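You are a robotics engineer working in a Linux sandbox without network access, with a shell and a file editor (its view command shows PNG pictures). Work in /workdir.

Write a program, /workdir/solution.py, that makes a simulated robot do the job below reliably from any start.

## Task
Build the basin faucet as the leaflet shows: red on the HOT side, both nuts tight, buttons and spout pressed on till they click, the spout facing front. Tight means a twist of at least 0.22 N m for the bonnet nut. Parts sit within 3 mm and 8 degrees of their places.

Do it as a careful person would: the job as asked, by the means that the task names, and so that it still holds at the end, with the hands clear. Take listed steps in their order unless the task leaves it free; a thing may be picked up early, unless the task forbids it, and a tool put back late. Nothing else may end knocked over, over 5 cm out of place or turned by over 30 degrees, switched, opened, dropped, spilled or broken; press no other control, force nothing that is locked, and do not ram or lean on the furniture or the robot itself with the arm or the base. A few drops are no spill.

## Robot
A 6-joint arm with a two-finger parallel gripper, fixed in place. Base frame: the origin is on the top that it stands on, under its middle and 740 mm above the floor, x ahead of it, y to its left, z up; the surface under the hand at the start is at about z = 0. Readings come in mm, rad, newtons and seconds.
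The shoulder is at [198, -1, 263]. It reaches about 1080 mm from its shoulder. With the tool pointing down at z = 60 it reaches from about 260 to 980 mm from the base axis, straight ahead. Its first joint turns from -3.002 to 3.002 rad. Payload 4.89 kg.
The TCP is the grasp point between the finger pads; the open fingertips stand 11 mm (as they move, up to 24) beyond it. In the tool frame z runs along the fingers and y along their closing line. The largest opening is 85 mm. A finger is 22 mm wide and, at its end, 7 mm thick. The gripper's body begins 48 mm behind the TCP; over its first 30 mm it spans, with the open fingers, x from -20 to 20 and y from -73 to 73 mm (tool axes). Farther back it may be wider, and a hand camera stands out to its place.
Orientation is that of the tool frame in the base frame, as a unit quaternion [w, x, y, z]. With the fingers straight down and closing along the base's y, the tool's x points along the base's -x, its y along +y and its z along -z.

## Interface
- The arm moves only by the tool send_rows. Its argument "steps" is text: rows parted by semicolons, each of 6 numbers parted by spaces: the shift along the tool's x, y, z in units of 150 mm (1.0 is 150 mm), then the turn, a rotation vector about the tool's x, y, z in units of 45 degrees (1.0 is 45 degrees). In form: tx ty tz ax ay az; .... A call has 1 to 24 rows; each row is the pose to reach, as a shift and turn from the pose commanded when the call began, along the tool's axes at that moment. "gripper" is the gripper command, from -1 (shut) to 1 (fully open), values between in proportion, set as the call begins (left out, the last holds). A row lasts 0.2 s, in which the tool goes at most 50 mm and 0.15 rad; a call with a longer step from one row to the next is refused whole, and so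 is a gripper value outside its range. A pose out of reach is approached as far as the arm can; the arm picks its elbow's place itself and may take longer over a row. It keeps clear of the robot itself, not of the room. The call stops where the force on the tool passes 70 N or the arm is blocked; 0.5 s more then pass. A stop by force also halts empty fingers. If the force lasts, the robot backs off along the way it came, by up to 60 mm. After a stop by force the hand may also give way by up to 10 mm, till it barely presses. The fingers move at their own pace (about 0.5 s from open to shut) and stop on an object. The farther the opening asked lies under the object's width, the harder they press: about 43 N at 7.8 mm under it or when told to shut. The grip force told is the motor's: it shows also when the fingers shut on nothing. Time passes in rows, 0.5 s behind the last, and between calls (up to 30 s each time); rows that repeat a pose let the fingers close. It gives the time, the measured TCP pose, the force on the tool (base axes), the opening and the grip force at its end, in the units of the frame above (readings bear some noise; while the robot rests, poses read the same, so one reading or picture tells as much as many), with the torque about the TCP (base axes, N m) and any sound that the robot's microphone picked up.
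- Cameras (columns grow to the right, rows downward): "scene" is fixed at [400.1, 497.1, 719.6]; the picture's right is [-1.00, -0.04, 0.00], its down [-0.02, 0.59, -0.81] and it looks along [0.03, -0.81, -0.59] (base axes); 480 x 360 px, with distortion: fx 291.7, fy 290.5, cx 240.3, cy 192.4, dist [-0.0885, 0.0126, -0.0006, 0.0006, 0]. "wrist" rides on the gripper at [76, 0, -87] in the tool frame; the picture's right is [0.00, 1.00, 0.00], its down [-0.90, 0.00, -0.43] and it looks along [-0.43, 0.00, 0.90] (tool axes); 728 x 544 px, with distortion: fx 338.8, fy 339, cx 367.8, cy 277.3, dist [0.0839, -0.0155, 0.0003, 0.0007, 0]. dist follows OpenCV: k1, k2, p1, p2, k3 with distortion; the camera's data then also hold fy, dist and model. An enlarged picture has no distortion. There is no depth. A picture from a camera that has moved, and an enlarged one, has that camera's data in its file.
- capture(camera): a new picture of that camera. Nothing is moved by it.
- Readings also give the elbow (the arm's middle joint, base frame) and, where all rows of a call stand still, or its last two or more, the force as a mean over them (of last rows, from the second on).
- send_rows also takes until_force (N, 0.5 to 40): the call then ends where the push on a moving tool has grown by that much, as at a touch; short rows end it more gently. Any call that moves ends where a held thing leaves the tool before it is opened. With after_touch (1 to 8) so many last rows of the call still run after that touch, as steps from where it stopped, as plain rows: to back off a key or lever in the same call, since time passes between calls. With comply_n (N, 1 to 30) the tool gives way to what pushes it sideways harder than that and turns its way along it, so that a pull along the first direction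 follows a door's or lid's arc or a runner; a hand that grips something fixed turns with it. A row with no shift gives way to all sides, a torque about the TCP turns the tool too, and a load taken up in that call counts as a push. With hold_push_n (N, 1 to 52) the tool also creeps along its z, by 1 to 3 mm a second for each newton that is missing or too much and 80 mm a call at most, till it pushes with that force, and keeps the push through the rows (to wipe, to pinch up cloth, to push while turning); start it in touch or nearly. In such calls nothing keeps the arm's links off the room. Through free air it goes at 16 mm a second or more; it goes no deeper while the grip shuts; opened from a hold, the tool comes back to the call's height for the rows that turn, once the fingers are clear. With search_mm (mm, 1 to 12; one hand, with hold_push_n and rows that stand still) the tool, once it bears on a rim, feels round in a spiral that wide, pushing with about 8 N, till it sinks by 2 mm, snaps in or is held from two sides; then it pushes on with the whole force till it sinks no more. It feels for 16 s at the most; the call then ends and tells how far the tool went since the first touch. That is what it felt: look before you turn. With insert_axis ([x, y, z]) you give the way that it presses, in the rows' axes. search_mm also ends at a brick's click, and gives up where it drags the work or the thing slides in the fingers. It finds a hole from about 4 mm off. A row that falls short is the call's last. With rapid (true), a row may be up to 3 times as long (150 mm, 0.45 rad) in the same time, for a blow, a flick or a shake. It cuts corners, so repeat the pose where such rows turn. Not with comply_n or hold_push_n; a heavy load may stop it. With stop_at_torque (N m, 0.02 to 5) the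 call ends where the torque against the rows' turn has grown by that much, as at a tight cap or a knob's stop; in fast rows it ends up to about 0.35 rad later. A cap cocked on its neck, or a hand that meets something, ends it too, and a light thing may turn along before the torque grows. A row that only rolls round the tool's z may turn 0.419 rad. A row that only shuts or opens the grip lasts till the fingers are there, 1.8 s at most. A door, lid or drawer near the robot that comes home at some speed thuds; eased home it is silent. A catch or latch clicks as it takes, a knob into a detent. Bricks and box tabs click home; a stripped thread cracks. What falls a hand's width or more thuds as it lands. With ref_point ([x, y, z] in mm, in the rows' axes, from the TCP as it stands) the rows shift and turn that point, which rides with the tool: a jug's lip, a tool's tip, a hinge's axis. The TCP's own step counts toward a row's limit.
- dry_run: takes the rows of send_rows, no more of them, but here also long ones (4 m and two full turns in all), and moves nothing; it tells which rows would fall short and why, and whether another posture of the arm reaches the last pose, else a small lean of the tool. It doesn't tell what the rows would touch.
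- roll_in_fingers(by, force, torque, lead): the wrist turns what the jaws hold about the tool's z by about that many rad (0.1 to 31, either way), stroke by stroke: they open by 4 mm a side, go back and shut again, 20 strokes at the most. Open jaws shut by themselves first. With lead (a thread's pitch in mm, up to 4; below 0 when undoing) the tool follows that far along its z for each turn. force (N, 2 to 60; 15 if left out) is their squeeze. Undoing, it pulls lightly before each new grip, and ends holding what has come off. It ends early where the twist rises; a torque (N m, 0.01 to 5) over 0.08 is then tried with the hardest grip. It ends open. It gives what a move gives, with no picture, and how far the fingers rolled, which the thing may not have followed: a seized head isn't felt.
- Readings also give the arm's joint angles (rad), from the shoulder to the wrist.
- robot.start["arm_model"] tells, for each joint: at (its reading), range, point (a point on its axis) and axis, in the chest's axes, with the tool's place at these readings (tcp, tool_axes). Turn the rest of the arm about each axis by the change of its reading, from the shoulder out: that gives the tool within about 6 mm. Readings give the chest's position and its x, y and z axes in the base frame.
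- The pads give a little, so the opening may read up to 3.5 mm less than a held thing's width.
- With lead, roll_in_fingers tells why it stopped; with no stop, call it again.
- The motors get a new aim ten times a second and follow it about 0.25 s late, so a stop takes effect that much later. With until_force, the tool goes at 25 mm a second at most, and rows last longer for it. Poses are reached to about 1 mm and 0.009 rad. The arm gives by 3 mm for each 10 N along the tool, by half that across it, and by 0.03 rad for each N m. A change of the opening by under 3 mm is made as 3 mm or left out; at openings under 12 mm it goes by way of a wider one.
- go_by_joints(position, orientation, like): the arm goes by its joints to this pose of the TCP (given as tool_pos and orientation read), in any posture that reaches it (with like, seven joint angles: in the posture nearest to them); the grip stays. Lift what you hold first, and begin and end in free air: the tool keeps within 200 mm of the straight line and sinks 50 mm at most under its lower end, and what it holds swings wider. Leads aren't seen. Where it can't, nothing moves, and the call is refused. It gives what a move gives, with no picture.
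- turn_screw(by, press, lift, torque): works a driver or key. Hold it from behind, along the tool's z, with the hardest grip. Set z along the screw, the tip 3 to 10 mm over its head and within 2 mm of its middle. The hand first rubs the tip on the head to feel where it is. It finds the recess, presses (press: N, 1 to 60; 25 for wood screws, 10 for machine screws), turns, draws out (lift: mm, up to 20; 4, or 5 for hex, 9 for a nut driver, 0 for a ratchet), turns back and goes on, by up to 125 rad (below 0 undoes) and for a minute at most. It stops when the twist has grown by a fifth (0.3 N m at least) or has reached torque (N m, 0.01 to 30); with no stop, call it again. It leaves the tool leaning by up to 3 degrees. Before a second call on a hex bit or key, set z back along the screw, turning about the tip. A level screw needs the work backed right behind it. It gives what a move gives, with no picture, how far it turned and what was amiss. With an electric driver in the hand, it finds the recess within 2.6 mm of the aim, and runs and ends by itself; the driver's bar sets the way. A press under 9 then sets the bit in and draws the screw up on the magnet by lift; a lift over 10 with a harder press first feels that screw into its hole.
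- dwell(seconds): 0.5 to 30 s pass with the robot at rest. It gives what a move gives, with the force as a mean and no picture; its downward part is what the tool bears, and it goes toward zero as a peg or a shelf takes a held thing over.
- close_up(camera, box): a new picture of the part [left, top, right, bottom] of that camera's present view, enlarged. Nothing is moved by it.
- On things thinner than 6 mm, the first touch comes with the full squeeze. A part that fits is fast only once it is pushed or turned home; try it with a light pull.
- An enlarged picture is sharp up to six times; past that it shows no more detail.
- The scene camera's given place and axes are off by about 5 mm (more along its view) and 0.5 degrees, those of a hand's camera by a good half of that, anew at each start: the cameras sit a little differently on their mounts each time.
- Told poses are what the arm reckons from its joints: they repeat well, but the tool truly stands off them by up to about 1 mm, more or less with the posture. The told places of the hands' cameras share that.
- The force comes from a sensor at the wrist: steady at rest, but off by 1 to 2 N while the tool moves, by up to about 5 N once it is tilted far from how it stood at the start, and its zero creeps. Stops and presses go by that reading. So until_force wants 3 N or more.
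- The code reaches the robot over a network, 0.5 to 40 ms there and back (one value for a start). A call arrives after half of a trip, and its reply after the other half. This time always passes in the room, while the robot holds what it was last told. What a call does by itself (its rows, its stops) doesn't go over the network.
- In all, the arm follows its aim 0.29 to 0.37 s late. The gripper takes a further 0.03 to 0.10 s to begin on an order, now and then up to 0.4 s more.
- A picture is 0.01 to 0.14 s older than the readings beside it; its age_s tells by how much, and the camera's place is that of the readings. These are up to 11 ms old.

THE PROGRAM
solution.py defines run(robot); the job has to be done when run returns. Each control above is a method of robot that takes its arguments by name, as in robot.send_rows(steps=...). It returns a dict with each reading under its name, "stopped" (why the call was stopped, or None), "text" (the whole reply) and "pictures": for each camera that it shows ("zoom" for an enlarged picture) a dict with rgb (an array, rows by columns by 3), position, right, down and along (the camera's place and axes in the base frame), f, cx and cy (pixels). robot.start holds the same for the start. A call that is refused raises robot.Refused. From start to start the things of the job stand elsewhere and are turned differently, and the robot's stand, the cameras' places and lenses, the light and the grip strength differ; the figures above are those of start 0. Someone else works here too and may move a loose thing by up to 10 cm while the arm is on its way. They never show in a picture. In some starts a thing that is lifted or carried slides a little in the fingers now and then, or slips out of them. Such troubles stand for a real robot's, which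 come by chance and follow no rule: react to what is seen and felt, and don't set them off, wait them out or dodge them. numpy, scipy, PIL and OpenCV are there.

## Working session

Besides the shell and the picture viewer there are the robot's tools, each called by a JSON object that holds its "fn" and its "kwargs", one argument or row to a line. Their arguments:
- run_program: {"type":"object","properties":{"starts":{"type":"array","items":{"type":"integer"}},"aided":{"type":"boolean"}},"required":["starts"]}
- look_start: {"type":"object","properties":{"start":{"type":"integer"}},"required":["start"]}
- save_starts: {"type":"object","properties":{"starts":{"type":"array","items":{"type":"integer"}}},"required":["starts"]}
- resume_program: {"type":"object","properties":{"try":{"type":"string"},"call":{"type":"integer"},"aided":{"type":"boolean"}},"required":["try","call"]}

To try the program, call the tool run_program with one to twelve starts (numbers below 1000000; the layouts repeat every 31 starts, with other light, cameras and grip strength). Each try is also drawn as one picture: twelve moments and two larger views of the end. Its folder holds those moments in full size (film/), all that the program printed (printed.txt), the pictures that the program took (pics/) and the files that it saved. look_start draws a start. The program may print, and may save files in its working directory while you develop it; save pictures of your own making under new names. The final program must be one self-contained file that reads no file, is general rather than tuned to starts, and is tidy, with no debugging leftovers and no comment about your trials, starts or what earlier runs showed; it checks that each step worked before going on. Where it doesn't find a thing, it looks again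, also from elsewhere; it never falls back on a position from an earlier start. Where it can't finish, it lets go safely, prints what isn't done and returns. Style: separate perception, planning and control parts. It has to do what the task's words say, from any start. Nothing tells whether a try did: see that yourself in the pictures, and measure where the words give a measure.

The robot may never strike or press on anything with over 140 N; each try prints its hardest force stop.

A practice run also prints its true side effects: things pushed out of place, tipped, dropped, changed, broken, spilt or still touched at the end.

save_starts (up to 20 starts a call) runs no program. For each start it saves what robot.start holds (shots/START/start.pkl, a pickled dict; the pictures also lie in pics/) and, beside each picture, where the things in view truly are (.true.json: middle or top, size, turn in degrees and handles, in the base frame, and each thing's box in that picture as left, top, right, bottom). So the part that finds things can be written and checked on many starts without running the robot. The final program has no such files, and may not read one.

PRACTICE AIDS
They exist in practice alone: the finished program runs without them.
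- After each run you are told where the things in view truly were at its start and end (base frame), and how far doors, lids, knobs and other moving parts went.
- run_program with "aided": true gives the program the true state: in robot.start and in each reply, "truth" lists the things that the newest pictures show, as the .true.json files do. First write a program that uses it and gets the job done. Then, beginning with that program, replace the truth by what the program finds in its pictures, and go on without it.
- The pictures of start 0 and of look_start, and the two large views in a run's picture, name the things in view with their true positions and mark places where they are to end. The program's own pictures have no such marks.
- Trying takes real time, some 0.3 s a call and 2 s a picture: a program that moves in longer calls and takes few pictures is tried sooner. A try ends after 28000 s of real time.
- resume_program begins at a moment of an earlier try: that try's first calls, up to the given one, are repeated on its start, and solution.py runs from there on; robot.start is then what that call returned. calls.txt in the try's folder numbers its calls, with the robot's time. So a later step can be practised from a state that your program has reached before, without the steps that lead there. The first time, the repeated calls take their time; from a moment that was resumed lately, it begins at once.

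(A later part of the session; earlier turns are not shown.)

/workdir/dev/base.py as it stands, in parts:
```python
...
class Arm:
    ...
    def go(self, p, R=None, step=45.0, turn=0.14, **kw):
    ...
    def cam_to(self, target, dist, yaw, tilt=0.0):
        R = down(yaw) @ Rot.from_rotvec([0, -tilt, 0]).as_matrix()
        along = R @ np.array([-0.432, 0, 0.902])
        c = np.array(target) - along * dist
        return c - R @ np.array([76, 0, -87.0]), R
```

{"fn": "run_program", "kwargs": {
  "starts": [7],
  "aided": true
}}

```text
start 7: the program ran to its end; ended at 3 s after 11 calls; force stops 0; side effects: none; picture: runs/004_start7/film.png
truly, at the start (base frame, mm): valve cartridge middle [813.0, -169.0, 37.0], turned -164.0 degrees; trim cover middle [518.0, -86.0, 17.0], turned 45.0 degrees; cross handle middle [253.0, -316.0, 9.0], turned -171.0 degrees; valve cartridge middle [835.0, -439.0, 37.0], turned -3.0 degrees; trim cover middle [343.0, -266.0, 17.0], turned 129.0 degrees; cross handle middle [278.0, -141.0, 9.0], turned -83.0 degrees; spout seal middle [881.0, 14.0, 5.0], turned 174.0 degrees; lift rod middle [725.0, -292.0, 63.0], turned 156.0 degrees; bonnet nut middle [689.0, -26.0, 7.0], turned -7.0 degrees; index button middle [420.0, -276.0, 8.0], turned 106.0 degrees; bonnet nut middle [731.0, -109.0, 7.0], turned -131.0 degrees; index button middle [478.0, -250.0, 8.0], turned -161.0 degrees; swan spout middle [659.0, -308.0, 98.0], turned -24.0 degrees; valve rack middle [749.0, -302.0, 22.0], turned 156.0 degrees; leaflet middle [526.0, -504.0, 133.0], turned 179.0 degrees
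truly, at the end (base frame, mm): valve cartridge middle [813.0, -169.0, 37.0], turned -164.0 degrees; trim cover middle [518.0, -86.0, 17.0], turned 45.0 degrees; cross handle middle [253.0, -316.0, 9.0], turned -171.0 degrees; valve cartridge middle [835.0, -439.0, 37.0], turned -3.0 degrees; trim cover middle [343.0, -266.0, 17.0], turned 129.0 degrees; cross handle middle [278.0, -141.0, 9.0], turned -83.0 degrees; lift rod middle [725.0, -292.0, 63.0], turned 156.0 degrees; bonnet nut middle [689.0, -26.0, 7.0], turned -7.0 degrees; index button middle [420.0, -276.0, 8.0], turned 106.0 degrees; bonnet nut middle [731.0, -109.0, 7.0], turned -131.0 degrees; swan spout middle [659.0, -308.0, 98.0], turned -24.0 degrees; leaflet middle [526.0, -504.0, 133.0], turned 179.0 degrees; valve rack middle [749.0, -302.0, 22.0], turned 156.0 degrees
.0, 'tilt': 0, 'foot_top_z': [0.0, 18.0]}, {'name': 'spout seal', 'centre': [881.0, 14.0, 5.0], 'size': [25.0, 25.0, 9.0], 'yaw': 174.0, 'tilt': 0, 'foot_top_z': [0.0, 9.0]}, {'name': 'lift rod', 'centre': [725.0, -292.0, 63.0], 'size': [13.0, 13.0, 118.0], 'yaw': 156.0, 'tilt': 2, 'foot_top_z': [4.0, 122.0]}, {'name': 'bonnet nut', 'centre': [689.0, -26.0, 7.0], 'size': [36.0, 36.0, 14.0], 'yaw': -7.0, 'tilt': 0, 'foot_top_z': [0.0, 14.0]}, {'name': 'index button', 'centre': [420.0, -276.0, 8.0], 'size': [18.0, 18.0, 15.0], 'yaw': 106.0, 'tilt': 0, 'foot_top_z': [0.0, 15.0]}, {'name': 'bonnet nut', 'centre': [731.0, -109.0, 7.0], 'size': [36.0, 36.0, 14.0], 'yaw': -131.0, 'tilt': 0, 'foot_top_z': [0.0, 14.0]}, {'name': 'index button', 'centre': [478.0, -250.0, 8.0], 'size': [18.0, 18.0, 15.0], 'yaw': -161.0, 'tilt': 0, 'foot_top_z': [0.0, 15.0]}, {'name': 'swan spout', 'centre': [659.0, -308.0, 98.0], 'size': [25.0, 102.0, 154.0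], 'yaw': -24.0, 'tilt': 3, 'foot_top_z': [18.0, 178.0]}, {'name': 'valve rack', 'centre': [749.0, -302.0, 22.0], 'size': [210.0, 55.0, 44.0], 'yaw': 156.0, 'tilt': 0, 'foot_top_z': [0.0, 44.0]}, {'name': 'leaflet', 'centre': [526.0, -504.0, 133.0], 'size': [420.0, 193.0, 265.0], 'yaw': 179.0, 'tilt': 0, 'foot_top_z': [0.0, 265.0]}]
[ 526.         -247.23905041  299.38569997]
time: 3.0
tool_pos: [526.1, -247.5, 299.7]
orientation: [0.228, 0.671, 0.669, -0.226]
wrist_force: [0.6, 2.3, -1.3]
moment: [-0.43, 0.12, -0.05]
width: 85.1
gripper_force: 0.0
joint angles: [-0.497, 0.105, 0.0, 2.087, 2.543, 2.133, 0.974]
elbow: [102.1, -15.2, 686.1]
joints allow a turn about the tool's z of: [2.094, -4.014]
chest position: [-0.0, -0.0, 262.9]
chest axes: [[1.0, 0.0, 0.0], [0.0, 1.0, 0.0], [0.0, 0.0, 1.0]] dict_keys(['stopped', 'text', 'time', 'tool_pos', 'orientation', 'wrist_force', 'moment', 'width', 'gripper_force', 'joint angles', 'elbow', "joints allow a turn about the tool's z of", 'chest position', 'chest axes', 'truth', 'pictures']) dict_keys([])
taken dict_keys(['stopped', 'text', 'taken', 'truth', 'pictures']) dict_keys(['wrist'])
4.59 times; it has an f, cx and cy of its own dict_keys(['stopped', 'text', '4.59 times; it has an f, cx and cy of its own', 'truth', 'pictures']) {'position': array([ 525.6, -134.1,  322.4]), 'right': array([ 1.0e+00, -3.0e-04,  3.1e-03]), 'down': array([-0.0029, -0.4561,  0.89  ]), 'along': array([ 0.0011, -0.89  , -0.4561]), 'f': 1554.9, 'cx': -313.3, 'cy': -100.4, 'age_s': 0.049, 'rgb': (543, 728, 3)}
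```

```bash
cd /workdir; ls runs/004_start7 runs/004_start7/pics; cat runs/004_start7/calls.txt | cut -c1-200
```

```text
runs/004_start7:
calls.txt
film
film.png
pics
printed.txt
solution.py

runs/004_start7/pics:
000_scene.json
000_scene.png
000_wrist.json
000_wrist.png
002_wrist.json
002_wrist.png
003_zoom.json
003_zoom.png
004_zoom.json
004_zoom.png
005_zoom.json
005_zoom.png
006_zoom.json
006_zoom.png
007_zoom.json
007_zoom.png
008_zoom.json
008_zoom.png
009_zoom.json
009_zoom.png
010_zoom.json
010_zoom.png
011_zoom.json
011_zoom.png
1 3.0 s send_rows
2 3.0 s capture
3 3.1 s close_up
4 3.1 s close_up
5 3.1 s close_up
6 3.1 s close_up
7 3.1 s close_up
8 3.2 s close_up
9 3.2 s close_up
10 3.2 s close_up
11 3.2 s close_up
```

View /workdir/runs/004_start7/pics/002_wrist.png

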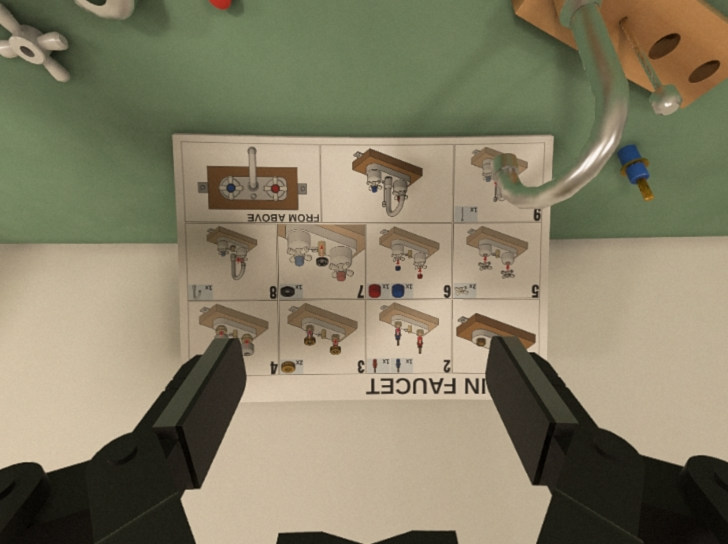

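```bash
cd /workdir; python3 -c "
import cv2,numpy as np
ims=[cv2.resize(cv2.imread(f'runs/004_start7/pics/{i:03d}_zoom.png'),(660,495),interpolation=cv2.INTER_AREA) for i in range(3,12)]
cv2.imwrite('v/a.png',np.vstack([np.hstack(ims[r*3:r*3+3]) for r in range(3)]))"
```

```text
(no output)
```

View /workdir/v/a.png

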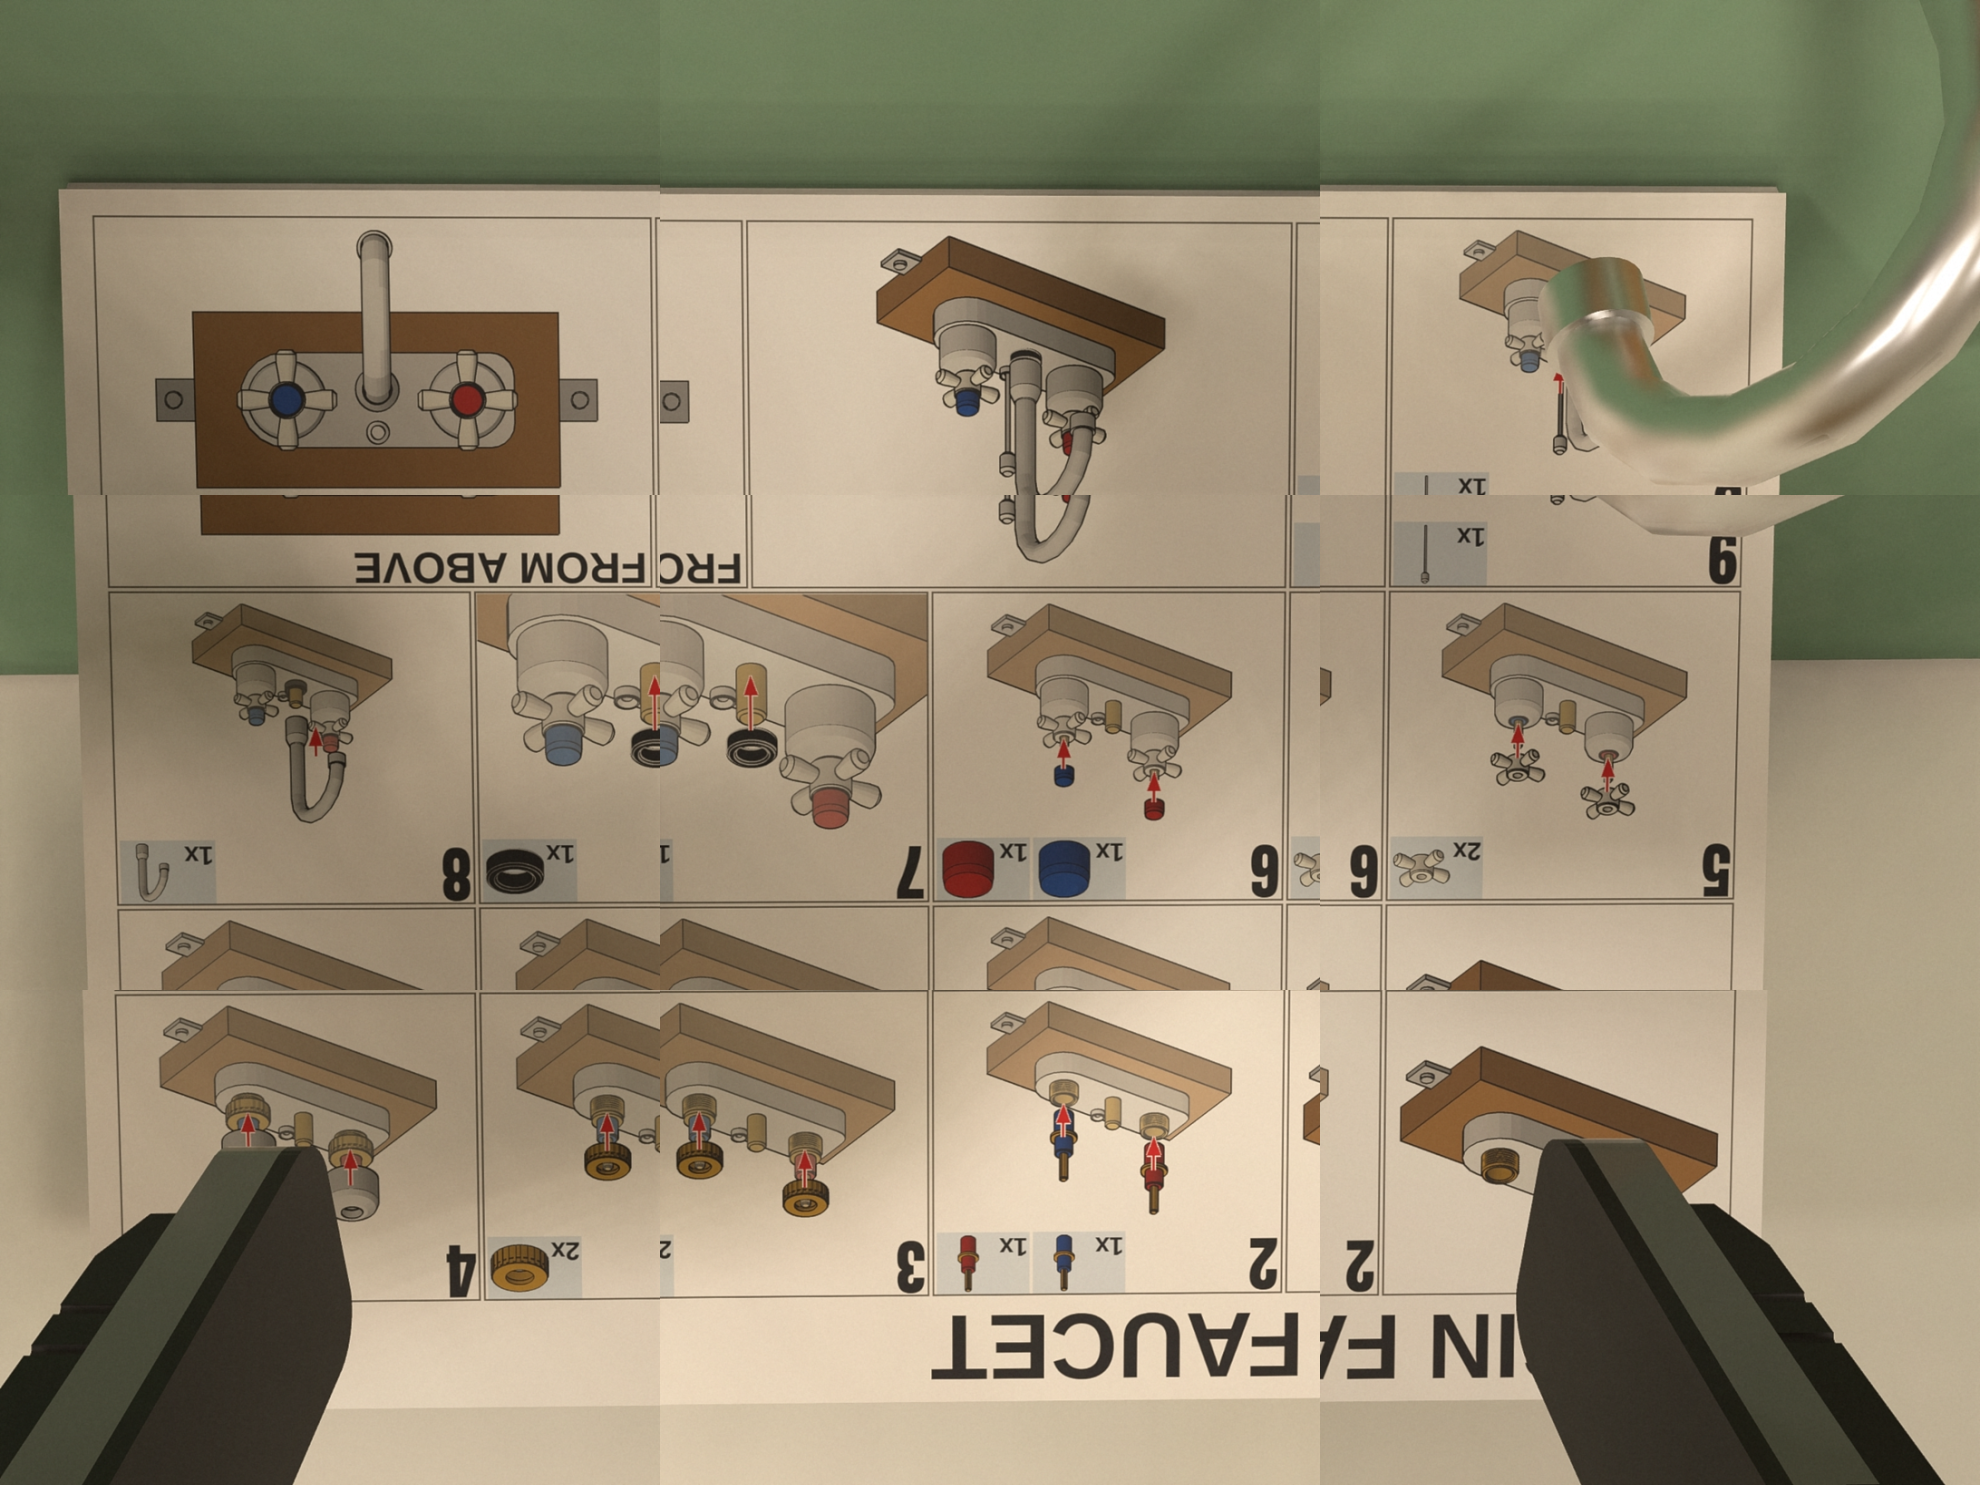

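```bash
cd /workdir; cat >> dev/base.py <<'EOF'

def project(pic, P):
    P = np.atleast_2d(np.array(P, float)) - pic['position']
    z = P @ pic['along']
    x, y = P @ pic['right'] / z, P @ pic['down'] / z
    if 'dist' in pic:
        k1, k2, p1, p2, k3 = pic['dist']
        r2 = x*x + y*y
        s = 1 + k1*r2 + k2*r2*r2 + k3*r2**3
        x, y = x*s + 2*p1*x*y + p2*(r2 + 2*x*x), y*s + p1*(r2 + 2*y*y) + 2*p2*x*y
    return np.c_[pic['f']*x + pic['cx'], pic.get('fy', pic['f'])*y + pic['cy']]
EOF
cat dev/base.py > solution.py; cat >> solution.py <<'EOF'

def run(robot):
    a = Arm(robot)
    def shot(name, c, size, yaw, tilt, dist=230):
        p, R = a.cam_to(c, dist, yaw, tilt)
        a.go([a.p[0], a.p[1], 300]); a.go([p[0], p[1], 300], R); r = a.go(p, R)
        w = size / dist * 339 / 2
        robot.close_up(camera='wrist', box=[368 - w*4/3, 277 - w, 368 + w*4/3, 277 + w])
        print(name, p.round(), r['stopped'], r["joints allow a turn about the tool's z of"])
    shot('cart', [813,-169,37], 90, -np.pi/2+0.4, 0.7, 300)
    shot('nut', [689,-26,7], 60, 0, 0.6, 300)
    shot('nut', [689,-26,7], 60, 0, -0.44)
    shot('seal', [881,14,5], 60, 0, 0.6, 300)
    shot('seal', [881,14,5], 60, 0, -0.44)
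    shot('cover', [518,-86,17], 60, 0.0, 0.6, 300)
    shot('cover', [518,-86,17], 60, 0.0, -0.44)
    shot('handle', [278,-141,9], 70, -np.pi/2-0.5, 0.5, 300)
    shot('handle', [278,-141,9], 70, -np.pi/2, -0.44)
    shot('button', [420,-276,8], 50, -np.pi/2, 0.6, 300)
    shot('base', [560,-162,40], 180, -np.pi/2, 0.7, 300)
    shot('base', [560,-162,40], 180, -np.pi/2, -0.44, 300)
    shot('spout', [690,-300,95], 220, 0, 0.7, 330)
    shot('spout', [720,-300,60], 200, -np.pi/2, 0.7, 330)
    shot('spout', [720,-300,60], 200, -np.pi/2, -0.44, 350)
EOF
```

```text
(no output)
```

{"fn": "run_program", "kwargs": {
  "starts": [7]
}}

```text
start 7: the program ran to its end; ended at 76 s after 60 calls; force stops 0; side effects: none; picture: runs/005_start7/film.png
truly, at the start (base frame, mm): valve cartridge middle [813.0, -169.0, 37.0], turned -164.0 degrees; trim cover middle [518.0, -86.0, 17.0], turned 45.0 degrees; cross handle middle [253.0, -316.0, 9.0], turned -171.0 degrees; valve cartridge middle [835.0, -439.0, 37.0], turned -3.0 degrees; trim cover middle [343.0, -266.0, 17.0], turned 129.0 degrees; cross handle middle [278.0, -141.0, 9.0], turned -83.0 degrees; spout seal middle [881.0, 14.0, 5.0], turned 174.0 degrees; lift rod middle [725.0, -292.0, 63.0], turned 156.0 degrees; bonnet nut middle [689.0, -26.0, 7.0], turned -7.0 degrees; index button middle [420.0, -276.0, 8.0], turned 106.0 degrees; bonnet nut middle [731.0, -109.0, 7.0], turned -131.0 degrees; index button middle [478.0, -250.0, 8.0], turned -161.0 degrees; swan spout middle [659.0, -308.0, 98.0], turned -24.0 degrees; valve rack middle [749.0, -302.0, 22.0], turned 156.0 degrees; leaflet middle [526.0, -504.0, 133.0], turned 179.0 degrees
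truly, at the end (base frame, mm): valve cartridge middle [813.0, -169.0, 37.0], turned -164.0 degrees; trim cover middle [518.0, -86.0, 17.0], turned 45.0 degrees; cross handle middle [253.0, -316.0, 9.0], turned -171.0 degrees; valve cartridge middle [835.0, -439.0, 37.0], turned -3.0 degrees; trim cover middle [343.0, -266.0, 17.0], turned 129.0 degrees; cross handle middle [278.0, -141.0, 9.0], turned -83.0 degrees; spout seal middle [881.0, 14.0, 5.0], turned 174.0 degrees; lift rod middle [725.0, -292.0, 63.0], turned 156.0 degrees; bonnet nut middle [689.0, -26.0, 7.0], turned -7.0 degrees; index button middle [420.0, -276.0, 8.0], turned 106.0 degrees; bonnet nut middle [731.0, -109.0, 7.0], turned -131.0 degrees; index button middle [478.0, -250.0, 8.0], turned -161.0 degrees; swan spout middle [659.0, -308.0, 98.0], turned -24.0 degrees; valve rack middle [749.0, -302.0, 22.0], turned 156.0 degrees; leaflet middle [526.0, -504.0, 133.0], turned 179.0 degrees
cart [751. -22. 143.] None [1.92, -4.014]
nut [541. -26. 128.] None [3.316, -2.618]
nut [719. -26. 126.] None [3.142, -2.793]
seal [733.  14. 126.] None [3.142, -2.793]
seal [911.  14. 124.] None [3.142, -2.793]
cover [370. -86. 138.] None [4.189, -1.92]
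cover [548. -86. 136.] None [3.316, -2.618]
handle [343. -22. 144.] None [1.047, -4.887]
handle [ 278. -171.  128.] None [2.793, -3.316]
button [ 420. -128.  129.] None [1.92, -4.189]
base [560.  -3. 146.] None [1.396, -4.538]
base [ 560. -192.  229.] None [2.269, -3.665]
spout [ 503. -300.  213.] None [4.014, -1.92]
spout [ 720. -113.  178.] None [1.571, -4.363]
spout [ 720. -329.  299.] None [2.269, -3.84]
```

```bash
cd /workdir; cat > dev/mont.py <<'EOF'
import sys,cv2,numpy as np
def mont(files,out,cols=3,w=660,rot=False):
    ims=[]
    for f in files:
        m=cv2.imread(f) if isinstance(f,str) else f
        h=int(w*0.75)
        s=min(w/m.shape[1],h/m.shape[0])
        m=cv2.resize(m,None,fx=s,fy=s,interpolation=cv2.INTER_AREA if s<1 else cv2.INTER_CUBIC)
        if rot: m=m[::-1,::-1]
        c=np.zeros((h,w,3),np.uint8); c[:m.shape[0],:m.shape[1]]=m[:h,:w]
        if isinstance(f,str): cv2.putText(c,'/'.join(f.split('/')[-3::2]),(4,16),0,0.5,(0,255,255),1)
        ims.append(c)
    while len(ims)%cols: ims.append(ims[0]*0)
    cv2.imwrite(out,np.vstack([np.hstack(ims[r:r+cols]) for r in range(0,len(ims),cols)]))
if __name__=='__main__':
    mont(sys.argv[4:],sys.argv[1],int(sys.argv[2]),abs(int(sys.argv[3])),int(sys.argv[3])<0)
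EOF
ls runs/005_start7/pics/*zoom.png | head -9 | xargs python3 dev/mont.py v/a.png 3 -660;  ls runs/005_start7/pics/*zoom.png | tail -6 | xargs python3 dev/mont.py v/b.png 3 -660
```

```text
(no output)
```

View /workdir/v/a.png

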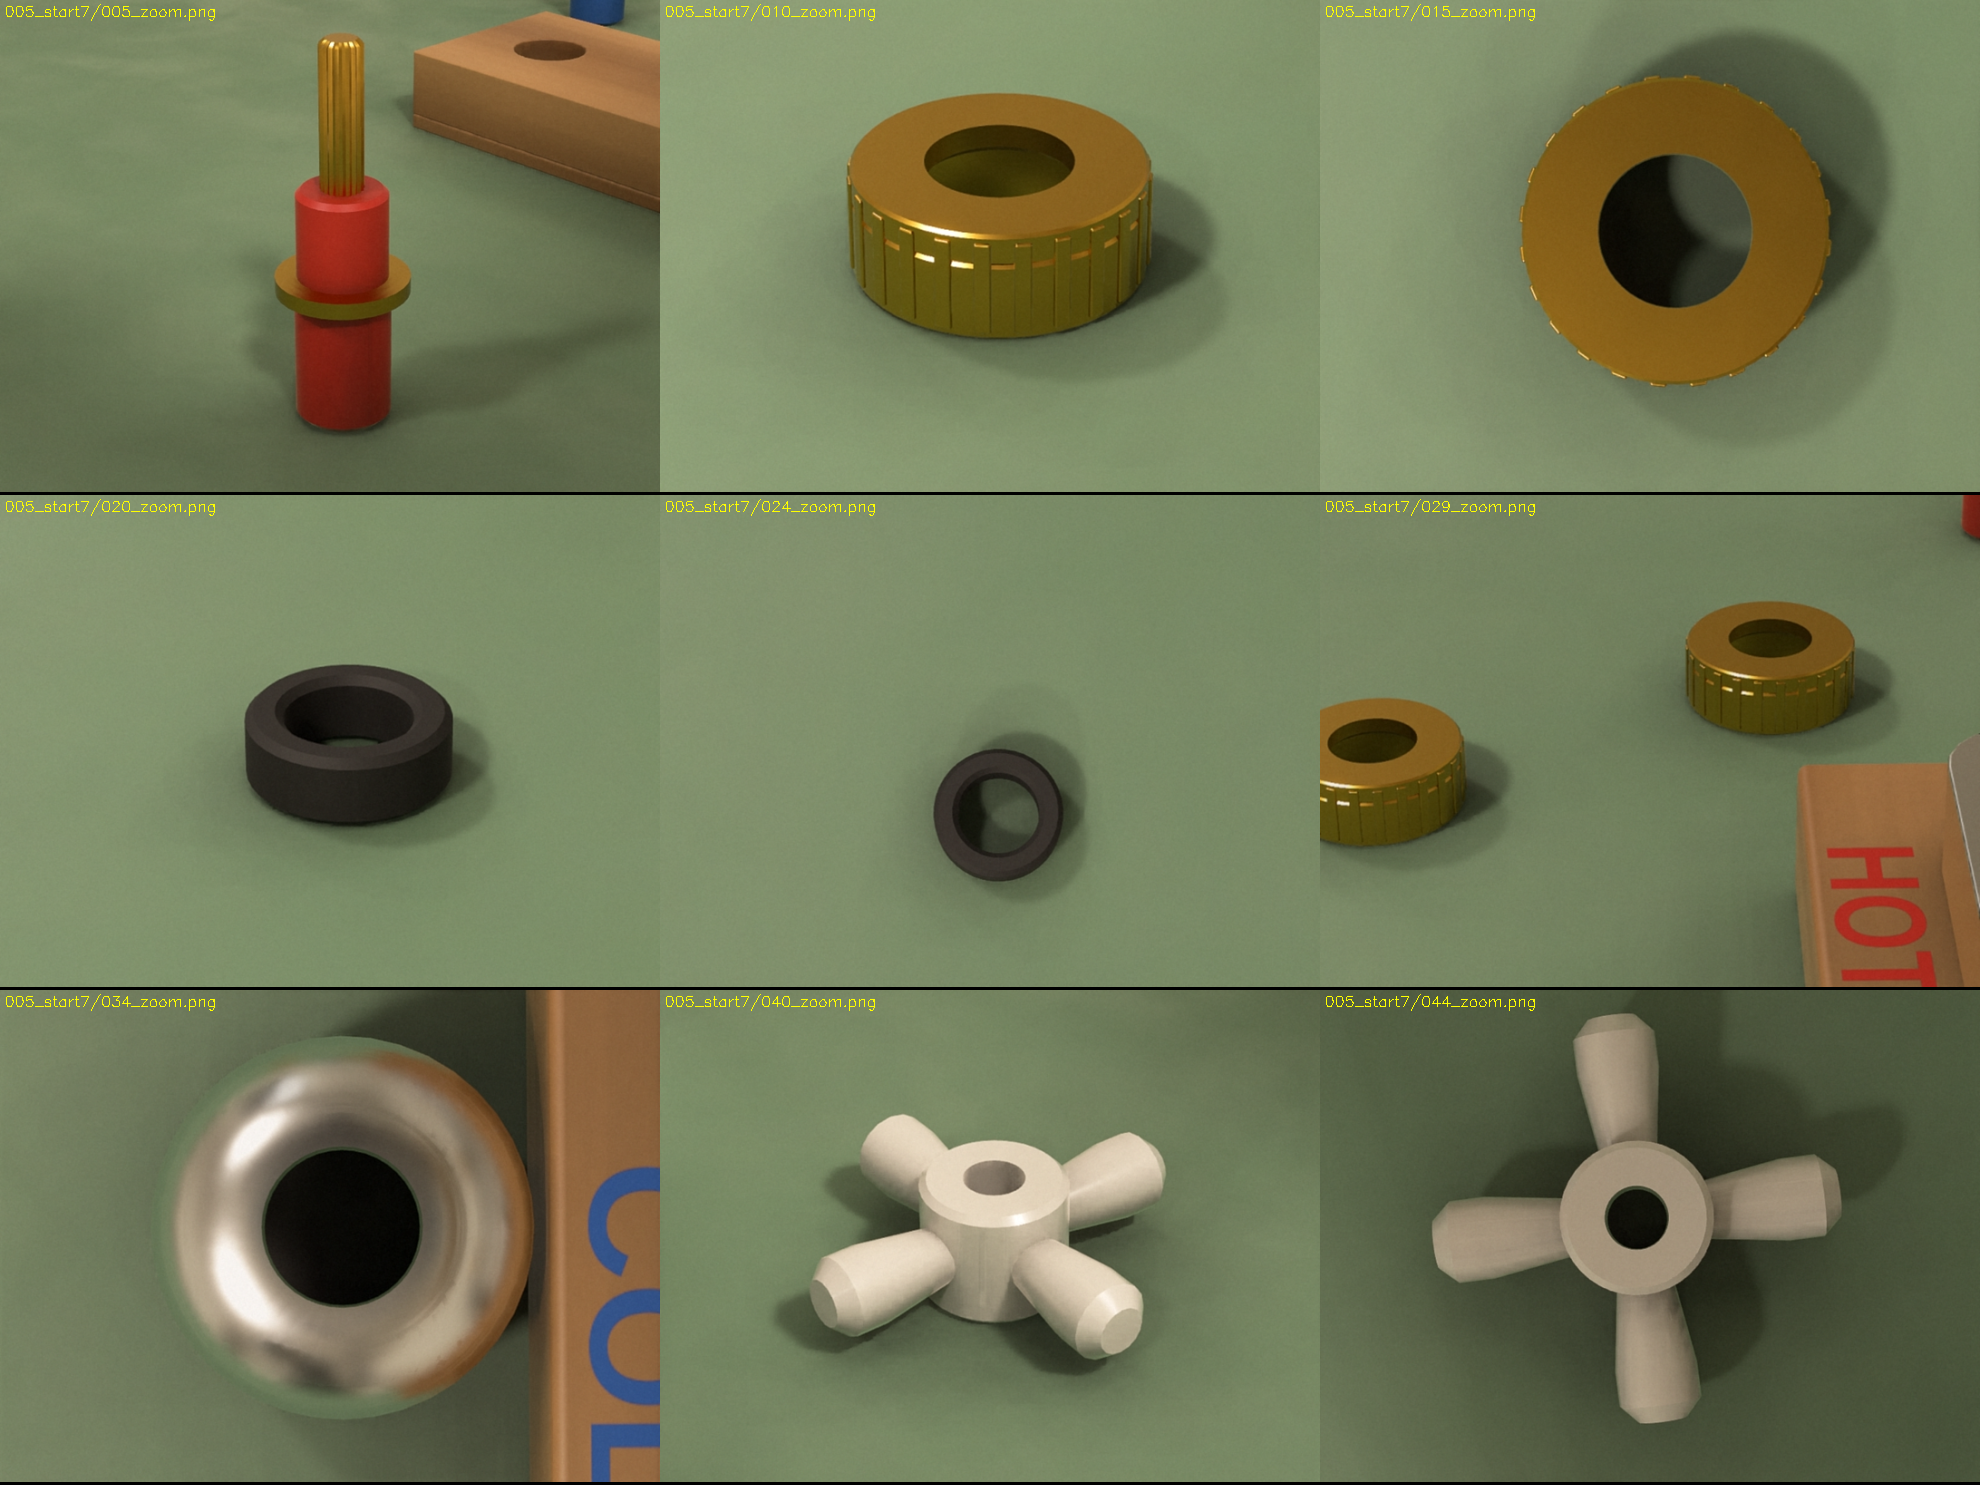

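View /workdir/v/b.png

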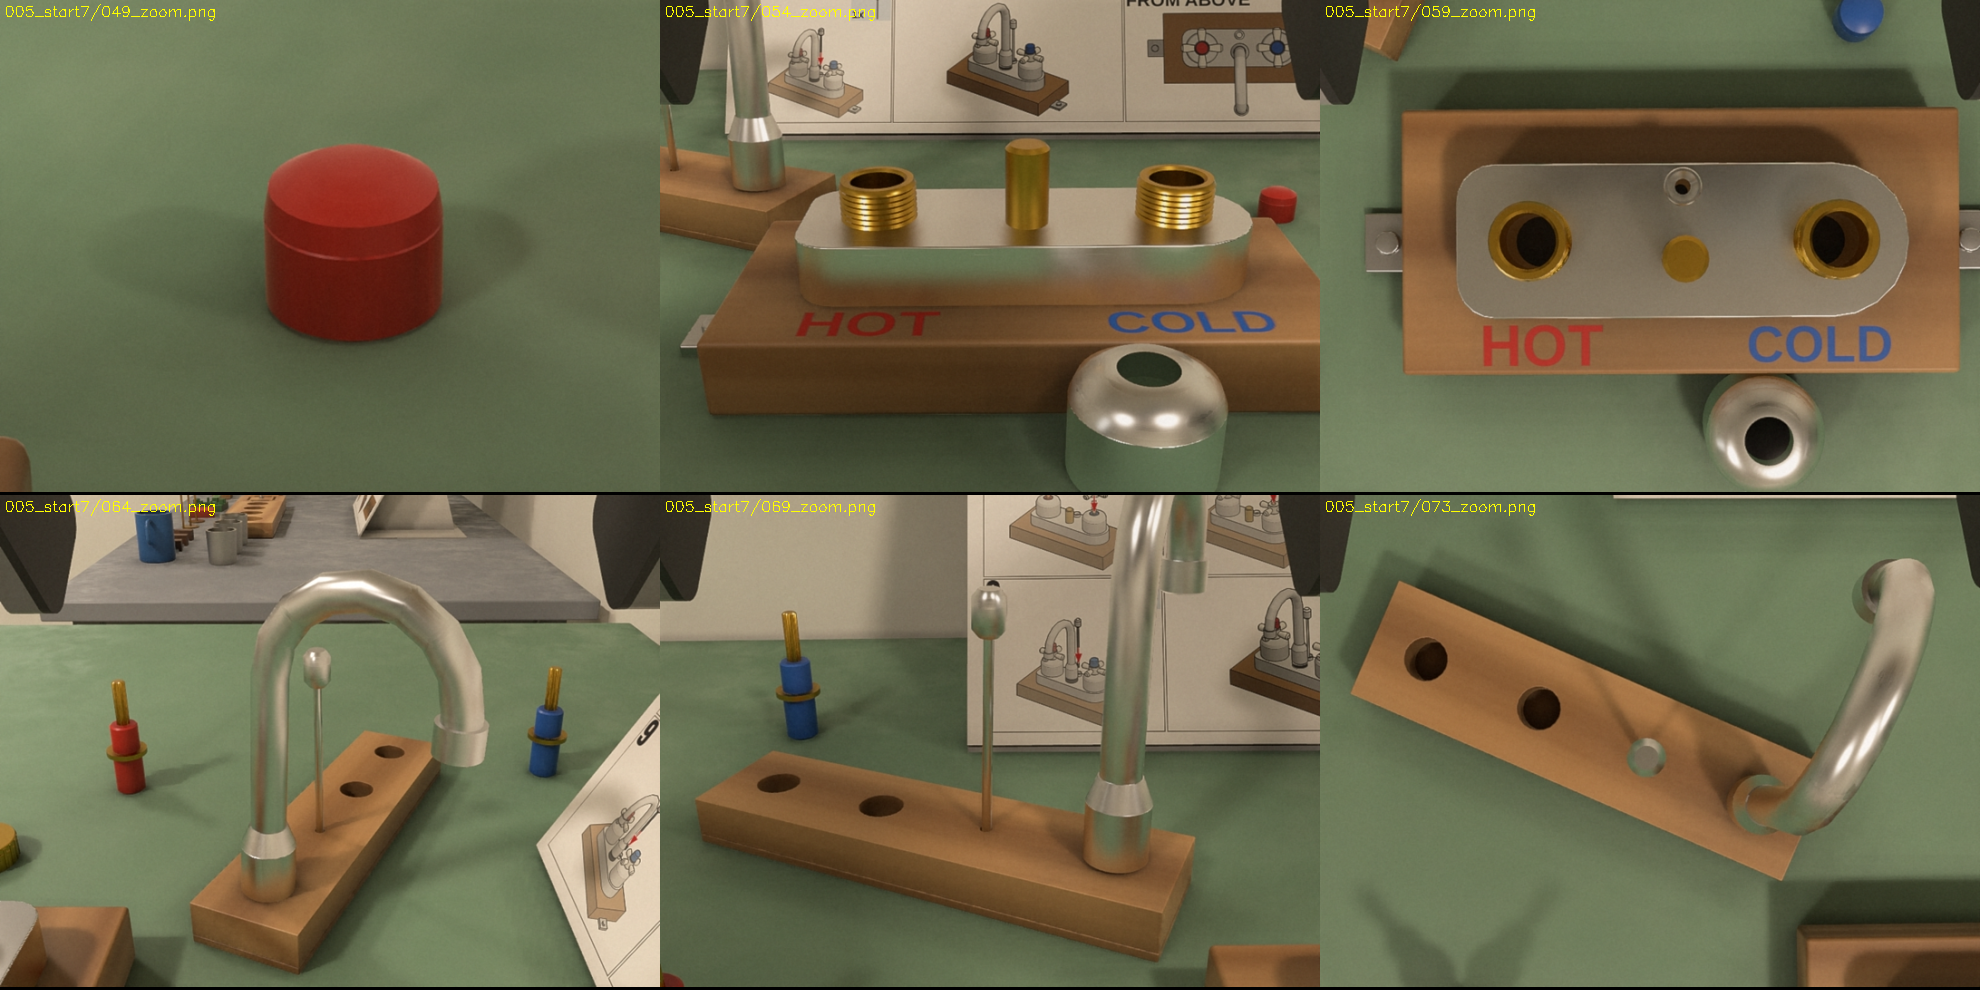

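```bash
cd /workdir; cat > dev/tools.py <<'EOF'
import sys; sys.path.insert(0,'/workdir/dev')
from base import *
def load(f):
    f=f.replace('.png','')
    d=json.load(open(f+'.json')); d={k:(np.array(v) if isinstance(v,list) else v) for k,v in d.items()}
    d['rgb']=cv2.imread(f+'.png')[:,:,::-1].copy(); return d
def rect(pic,o,u,v,ur,vr,s=10,grid=5,lab=10):
    o,u,v=[np.array(a,float) for a in (o,u,v)]
    us=np.arange(ur[0],ur[1],1/s); vs=np.arange(vr[1],vr[0],-1/s)
    U,V=np.meshgrid(us,vs); P=o+U[...,None]*u+V[...,None]*v
    q=project(pic,P.reshape(-1,3)).reshape(*U.shape,2).astype(np.float32)
    m=cv2.remap(pic['rgb'],q[...,0],q[...,1],cv2.INTER_CUBIC)[:,:,::-1].copy()
    g=m.copy()
    if grid:
      for a in range(int(np.ceil(ur[0]/grid))*grid,int(ur[1])+1,grid):
        x=int(round((a-ur[0])*s)); cv2.line(g,(x,0),(x,m.shape[0]),(255,255,255),1)
        if a%lab==0: cv2.putText(m,str(a),(x+1,12),0,0.4,(0,255,255),1);cv2.putText(g,str(a),(x+1,12),0,0.4,(0,255,255),1)
      for a in range(int(np.ceil(vr[0]/grid))*grid,int(vr[1])+1,grid):
        y=int(round((vr[1]-a)*s)); cv2.line(g,(0,y),(m.shape[1],y),(255,255,255),1)
        if a%lab==0: cv2.putText(m,str(a),(1,y-2),0,0.4,(0,255,255),1);cv2.putText(g,str(a),(1,y-2),0,0.4,(0,255,255),1)
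    return cv2.addWeighted(m,0.75,g,0.25,0)
def side(pic,c,ur,vr,s=10,**k):
    d=np.array(c[:2])-pic['position'][:2]; d/=np.linalg.norm(d)
    return rect(pic,[c[0],c[1],0],[d[1],-d[0],0],[0,0,1],ur,vr,s,**k)
def hcat(ims):
    h=max(m.shape[0] for m in ims)
    return np.hstack([np.pad(m,((0,h-m.shape[0]),(0,4),(0,0))) for m in ims])
def vcat(ims):
    w=max(m.shape[1] for m in ims)
    return np.vstack([np.pad(m,((0,4),(0,w-m.shape[1]),(0,0))) for m in ims])
def ray(pic,uv):
    uv=np.atleast_2d(np.array(uv,float))
    x=(uv[:,0]-pic['cx'])/pic['f']; y=(uv[:,1]-pic['cy'])/pic.get('fy',pic['f'])
    return x[:,None]*pic['right']+y[:,None]*pic['down']+pic['along']
def tri(obs):
    A=np.zeros((3,3));b=np.zeros(3)
    for pic,uv in obs:
        d=ray(pic,uv)[0]; d/=np.linalg.norm(d); M=np.eye(3)-np.outer(d,d); A+=M; b+=M@pic['position']
    return np.linalg.solve(A,b)
def unmont(x,y,W=660):
    # montage px (rotated) -> original px
    s=728/W
    return (727-(x%W)*s, 542-(y%495)*s)
EOF
cat > /tmp/m.py <<'EOF'
import sys; sys.path.insert(0,'/workdir/dev')
from tools import *
L=lambda n: load(f'runs/005_start7/pics/{n:03d}_zoom')
a,b=L(54),L(59)
for n,p,q in [('hot',(878,178),(1528,241)),('cold',(1176,177),(1837,239)),('spig',(1027,145),(1685,259)),('front L',(697,344),(1403,374)),('cover',(1149,368),(1769,441))]:
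    print(n,tri([(a,unmont(*p)),(b,unmont(*q))]).round(1))
c,d,e=L(64),L(69),L(73)
print('knob',tri([(c,unmont(317,650)),(d,unmont(990,589)),(e,unmont(1647,757))]).round(1))
print('rodhole',tri([(c,unmont(319,830)),(d,unmont(986,829))]).round(1))
print('h1',tri([(c,unmont(389,752)),(d,unmont(778,783)),(e,unmont(1426,659))]).round(1))
print('h2',tri([(c,unmont(356,789)),(d,unmont(881,805)),(e,unmont(1539,708))]).round(1))
cv2.imwrite('v/a.png',vcat([hcat([side(L(5),[813,-169],(-20,20),(-8,80),9),side(L(10),[689,-26],(-22,22),(-15,30),12),side(L(20),[881,14],(-15,15),(-10,20),12),side(L(49),[420,-276],(-13,13),(-10,22),14)]),
 hcat([rect(L(15),[689,-26,14],[1,0,0],[0,1,0],(-20,20),(-20,20),12),rect(L(34),[518,-86,34],[1,0,0],[0,1,0],(-24,24),(-24,24),10),rect(L(44),[278,-141,18],[1,0,0],[0,1,0],(-30,30),(-30,30),8),rect(L(24),[881,14,9],[1,0,0],[0,1,0],(-15,15),(-15,15),12)])]))
EOF
python3 /tmp/m.py
```

```text
hot [ 599.3 -160.5   64.8]
cold [ 495.8 -161.2   64.7]
spig [ 547.7 -154.8   78.6]
front L [ 651.7 -110.5   27.9]
cover [514.8 -86.9  34.4]
knob [ 720.3 -293.   123. ]
rodhole [ 723.2 -294.    22.7]
h1 [ 819.  -336.3   22.4]
h2 [ 768.6 -313.8   22.9]
```

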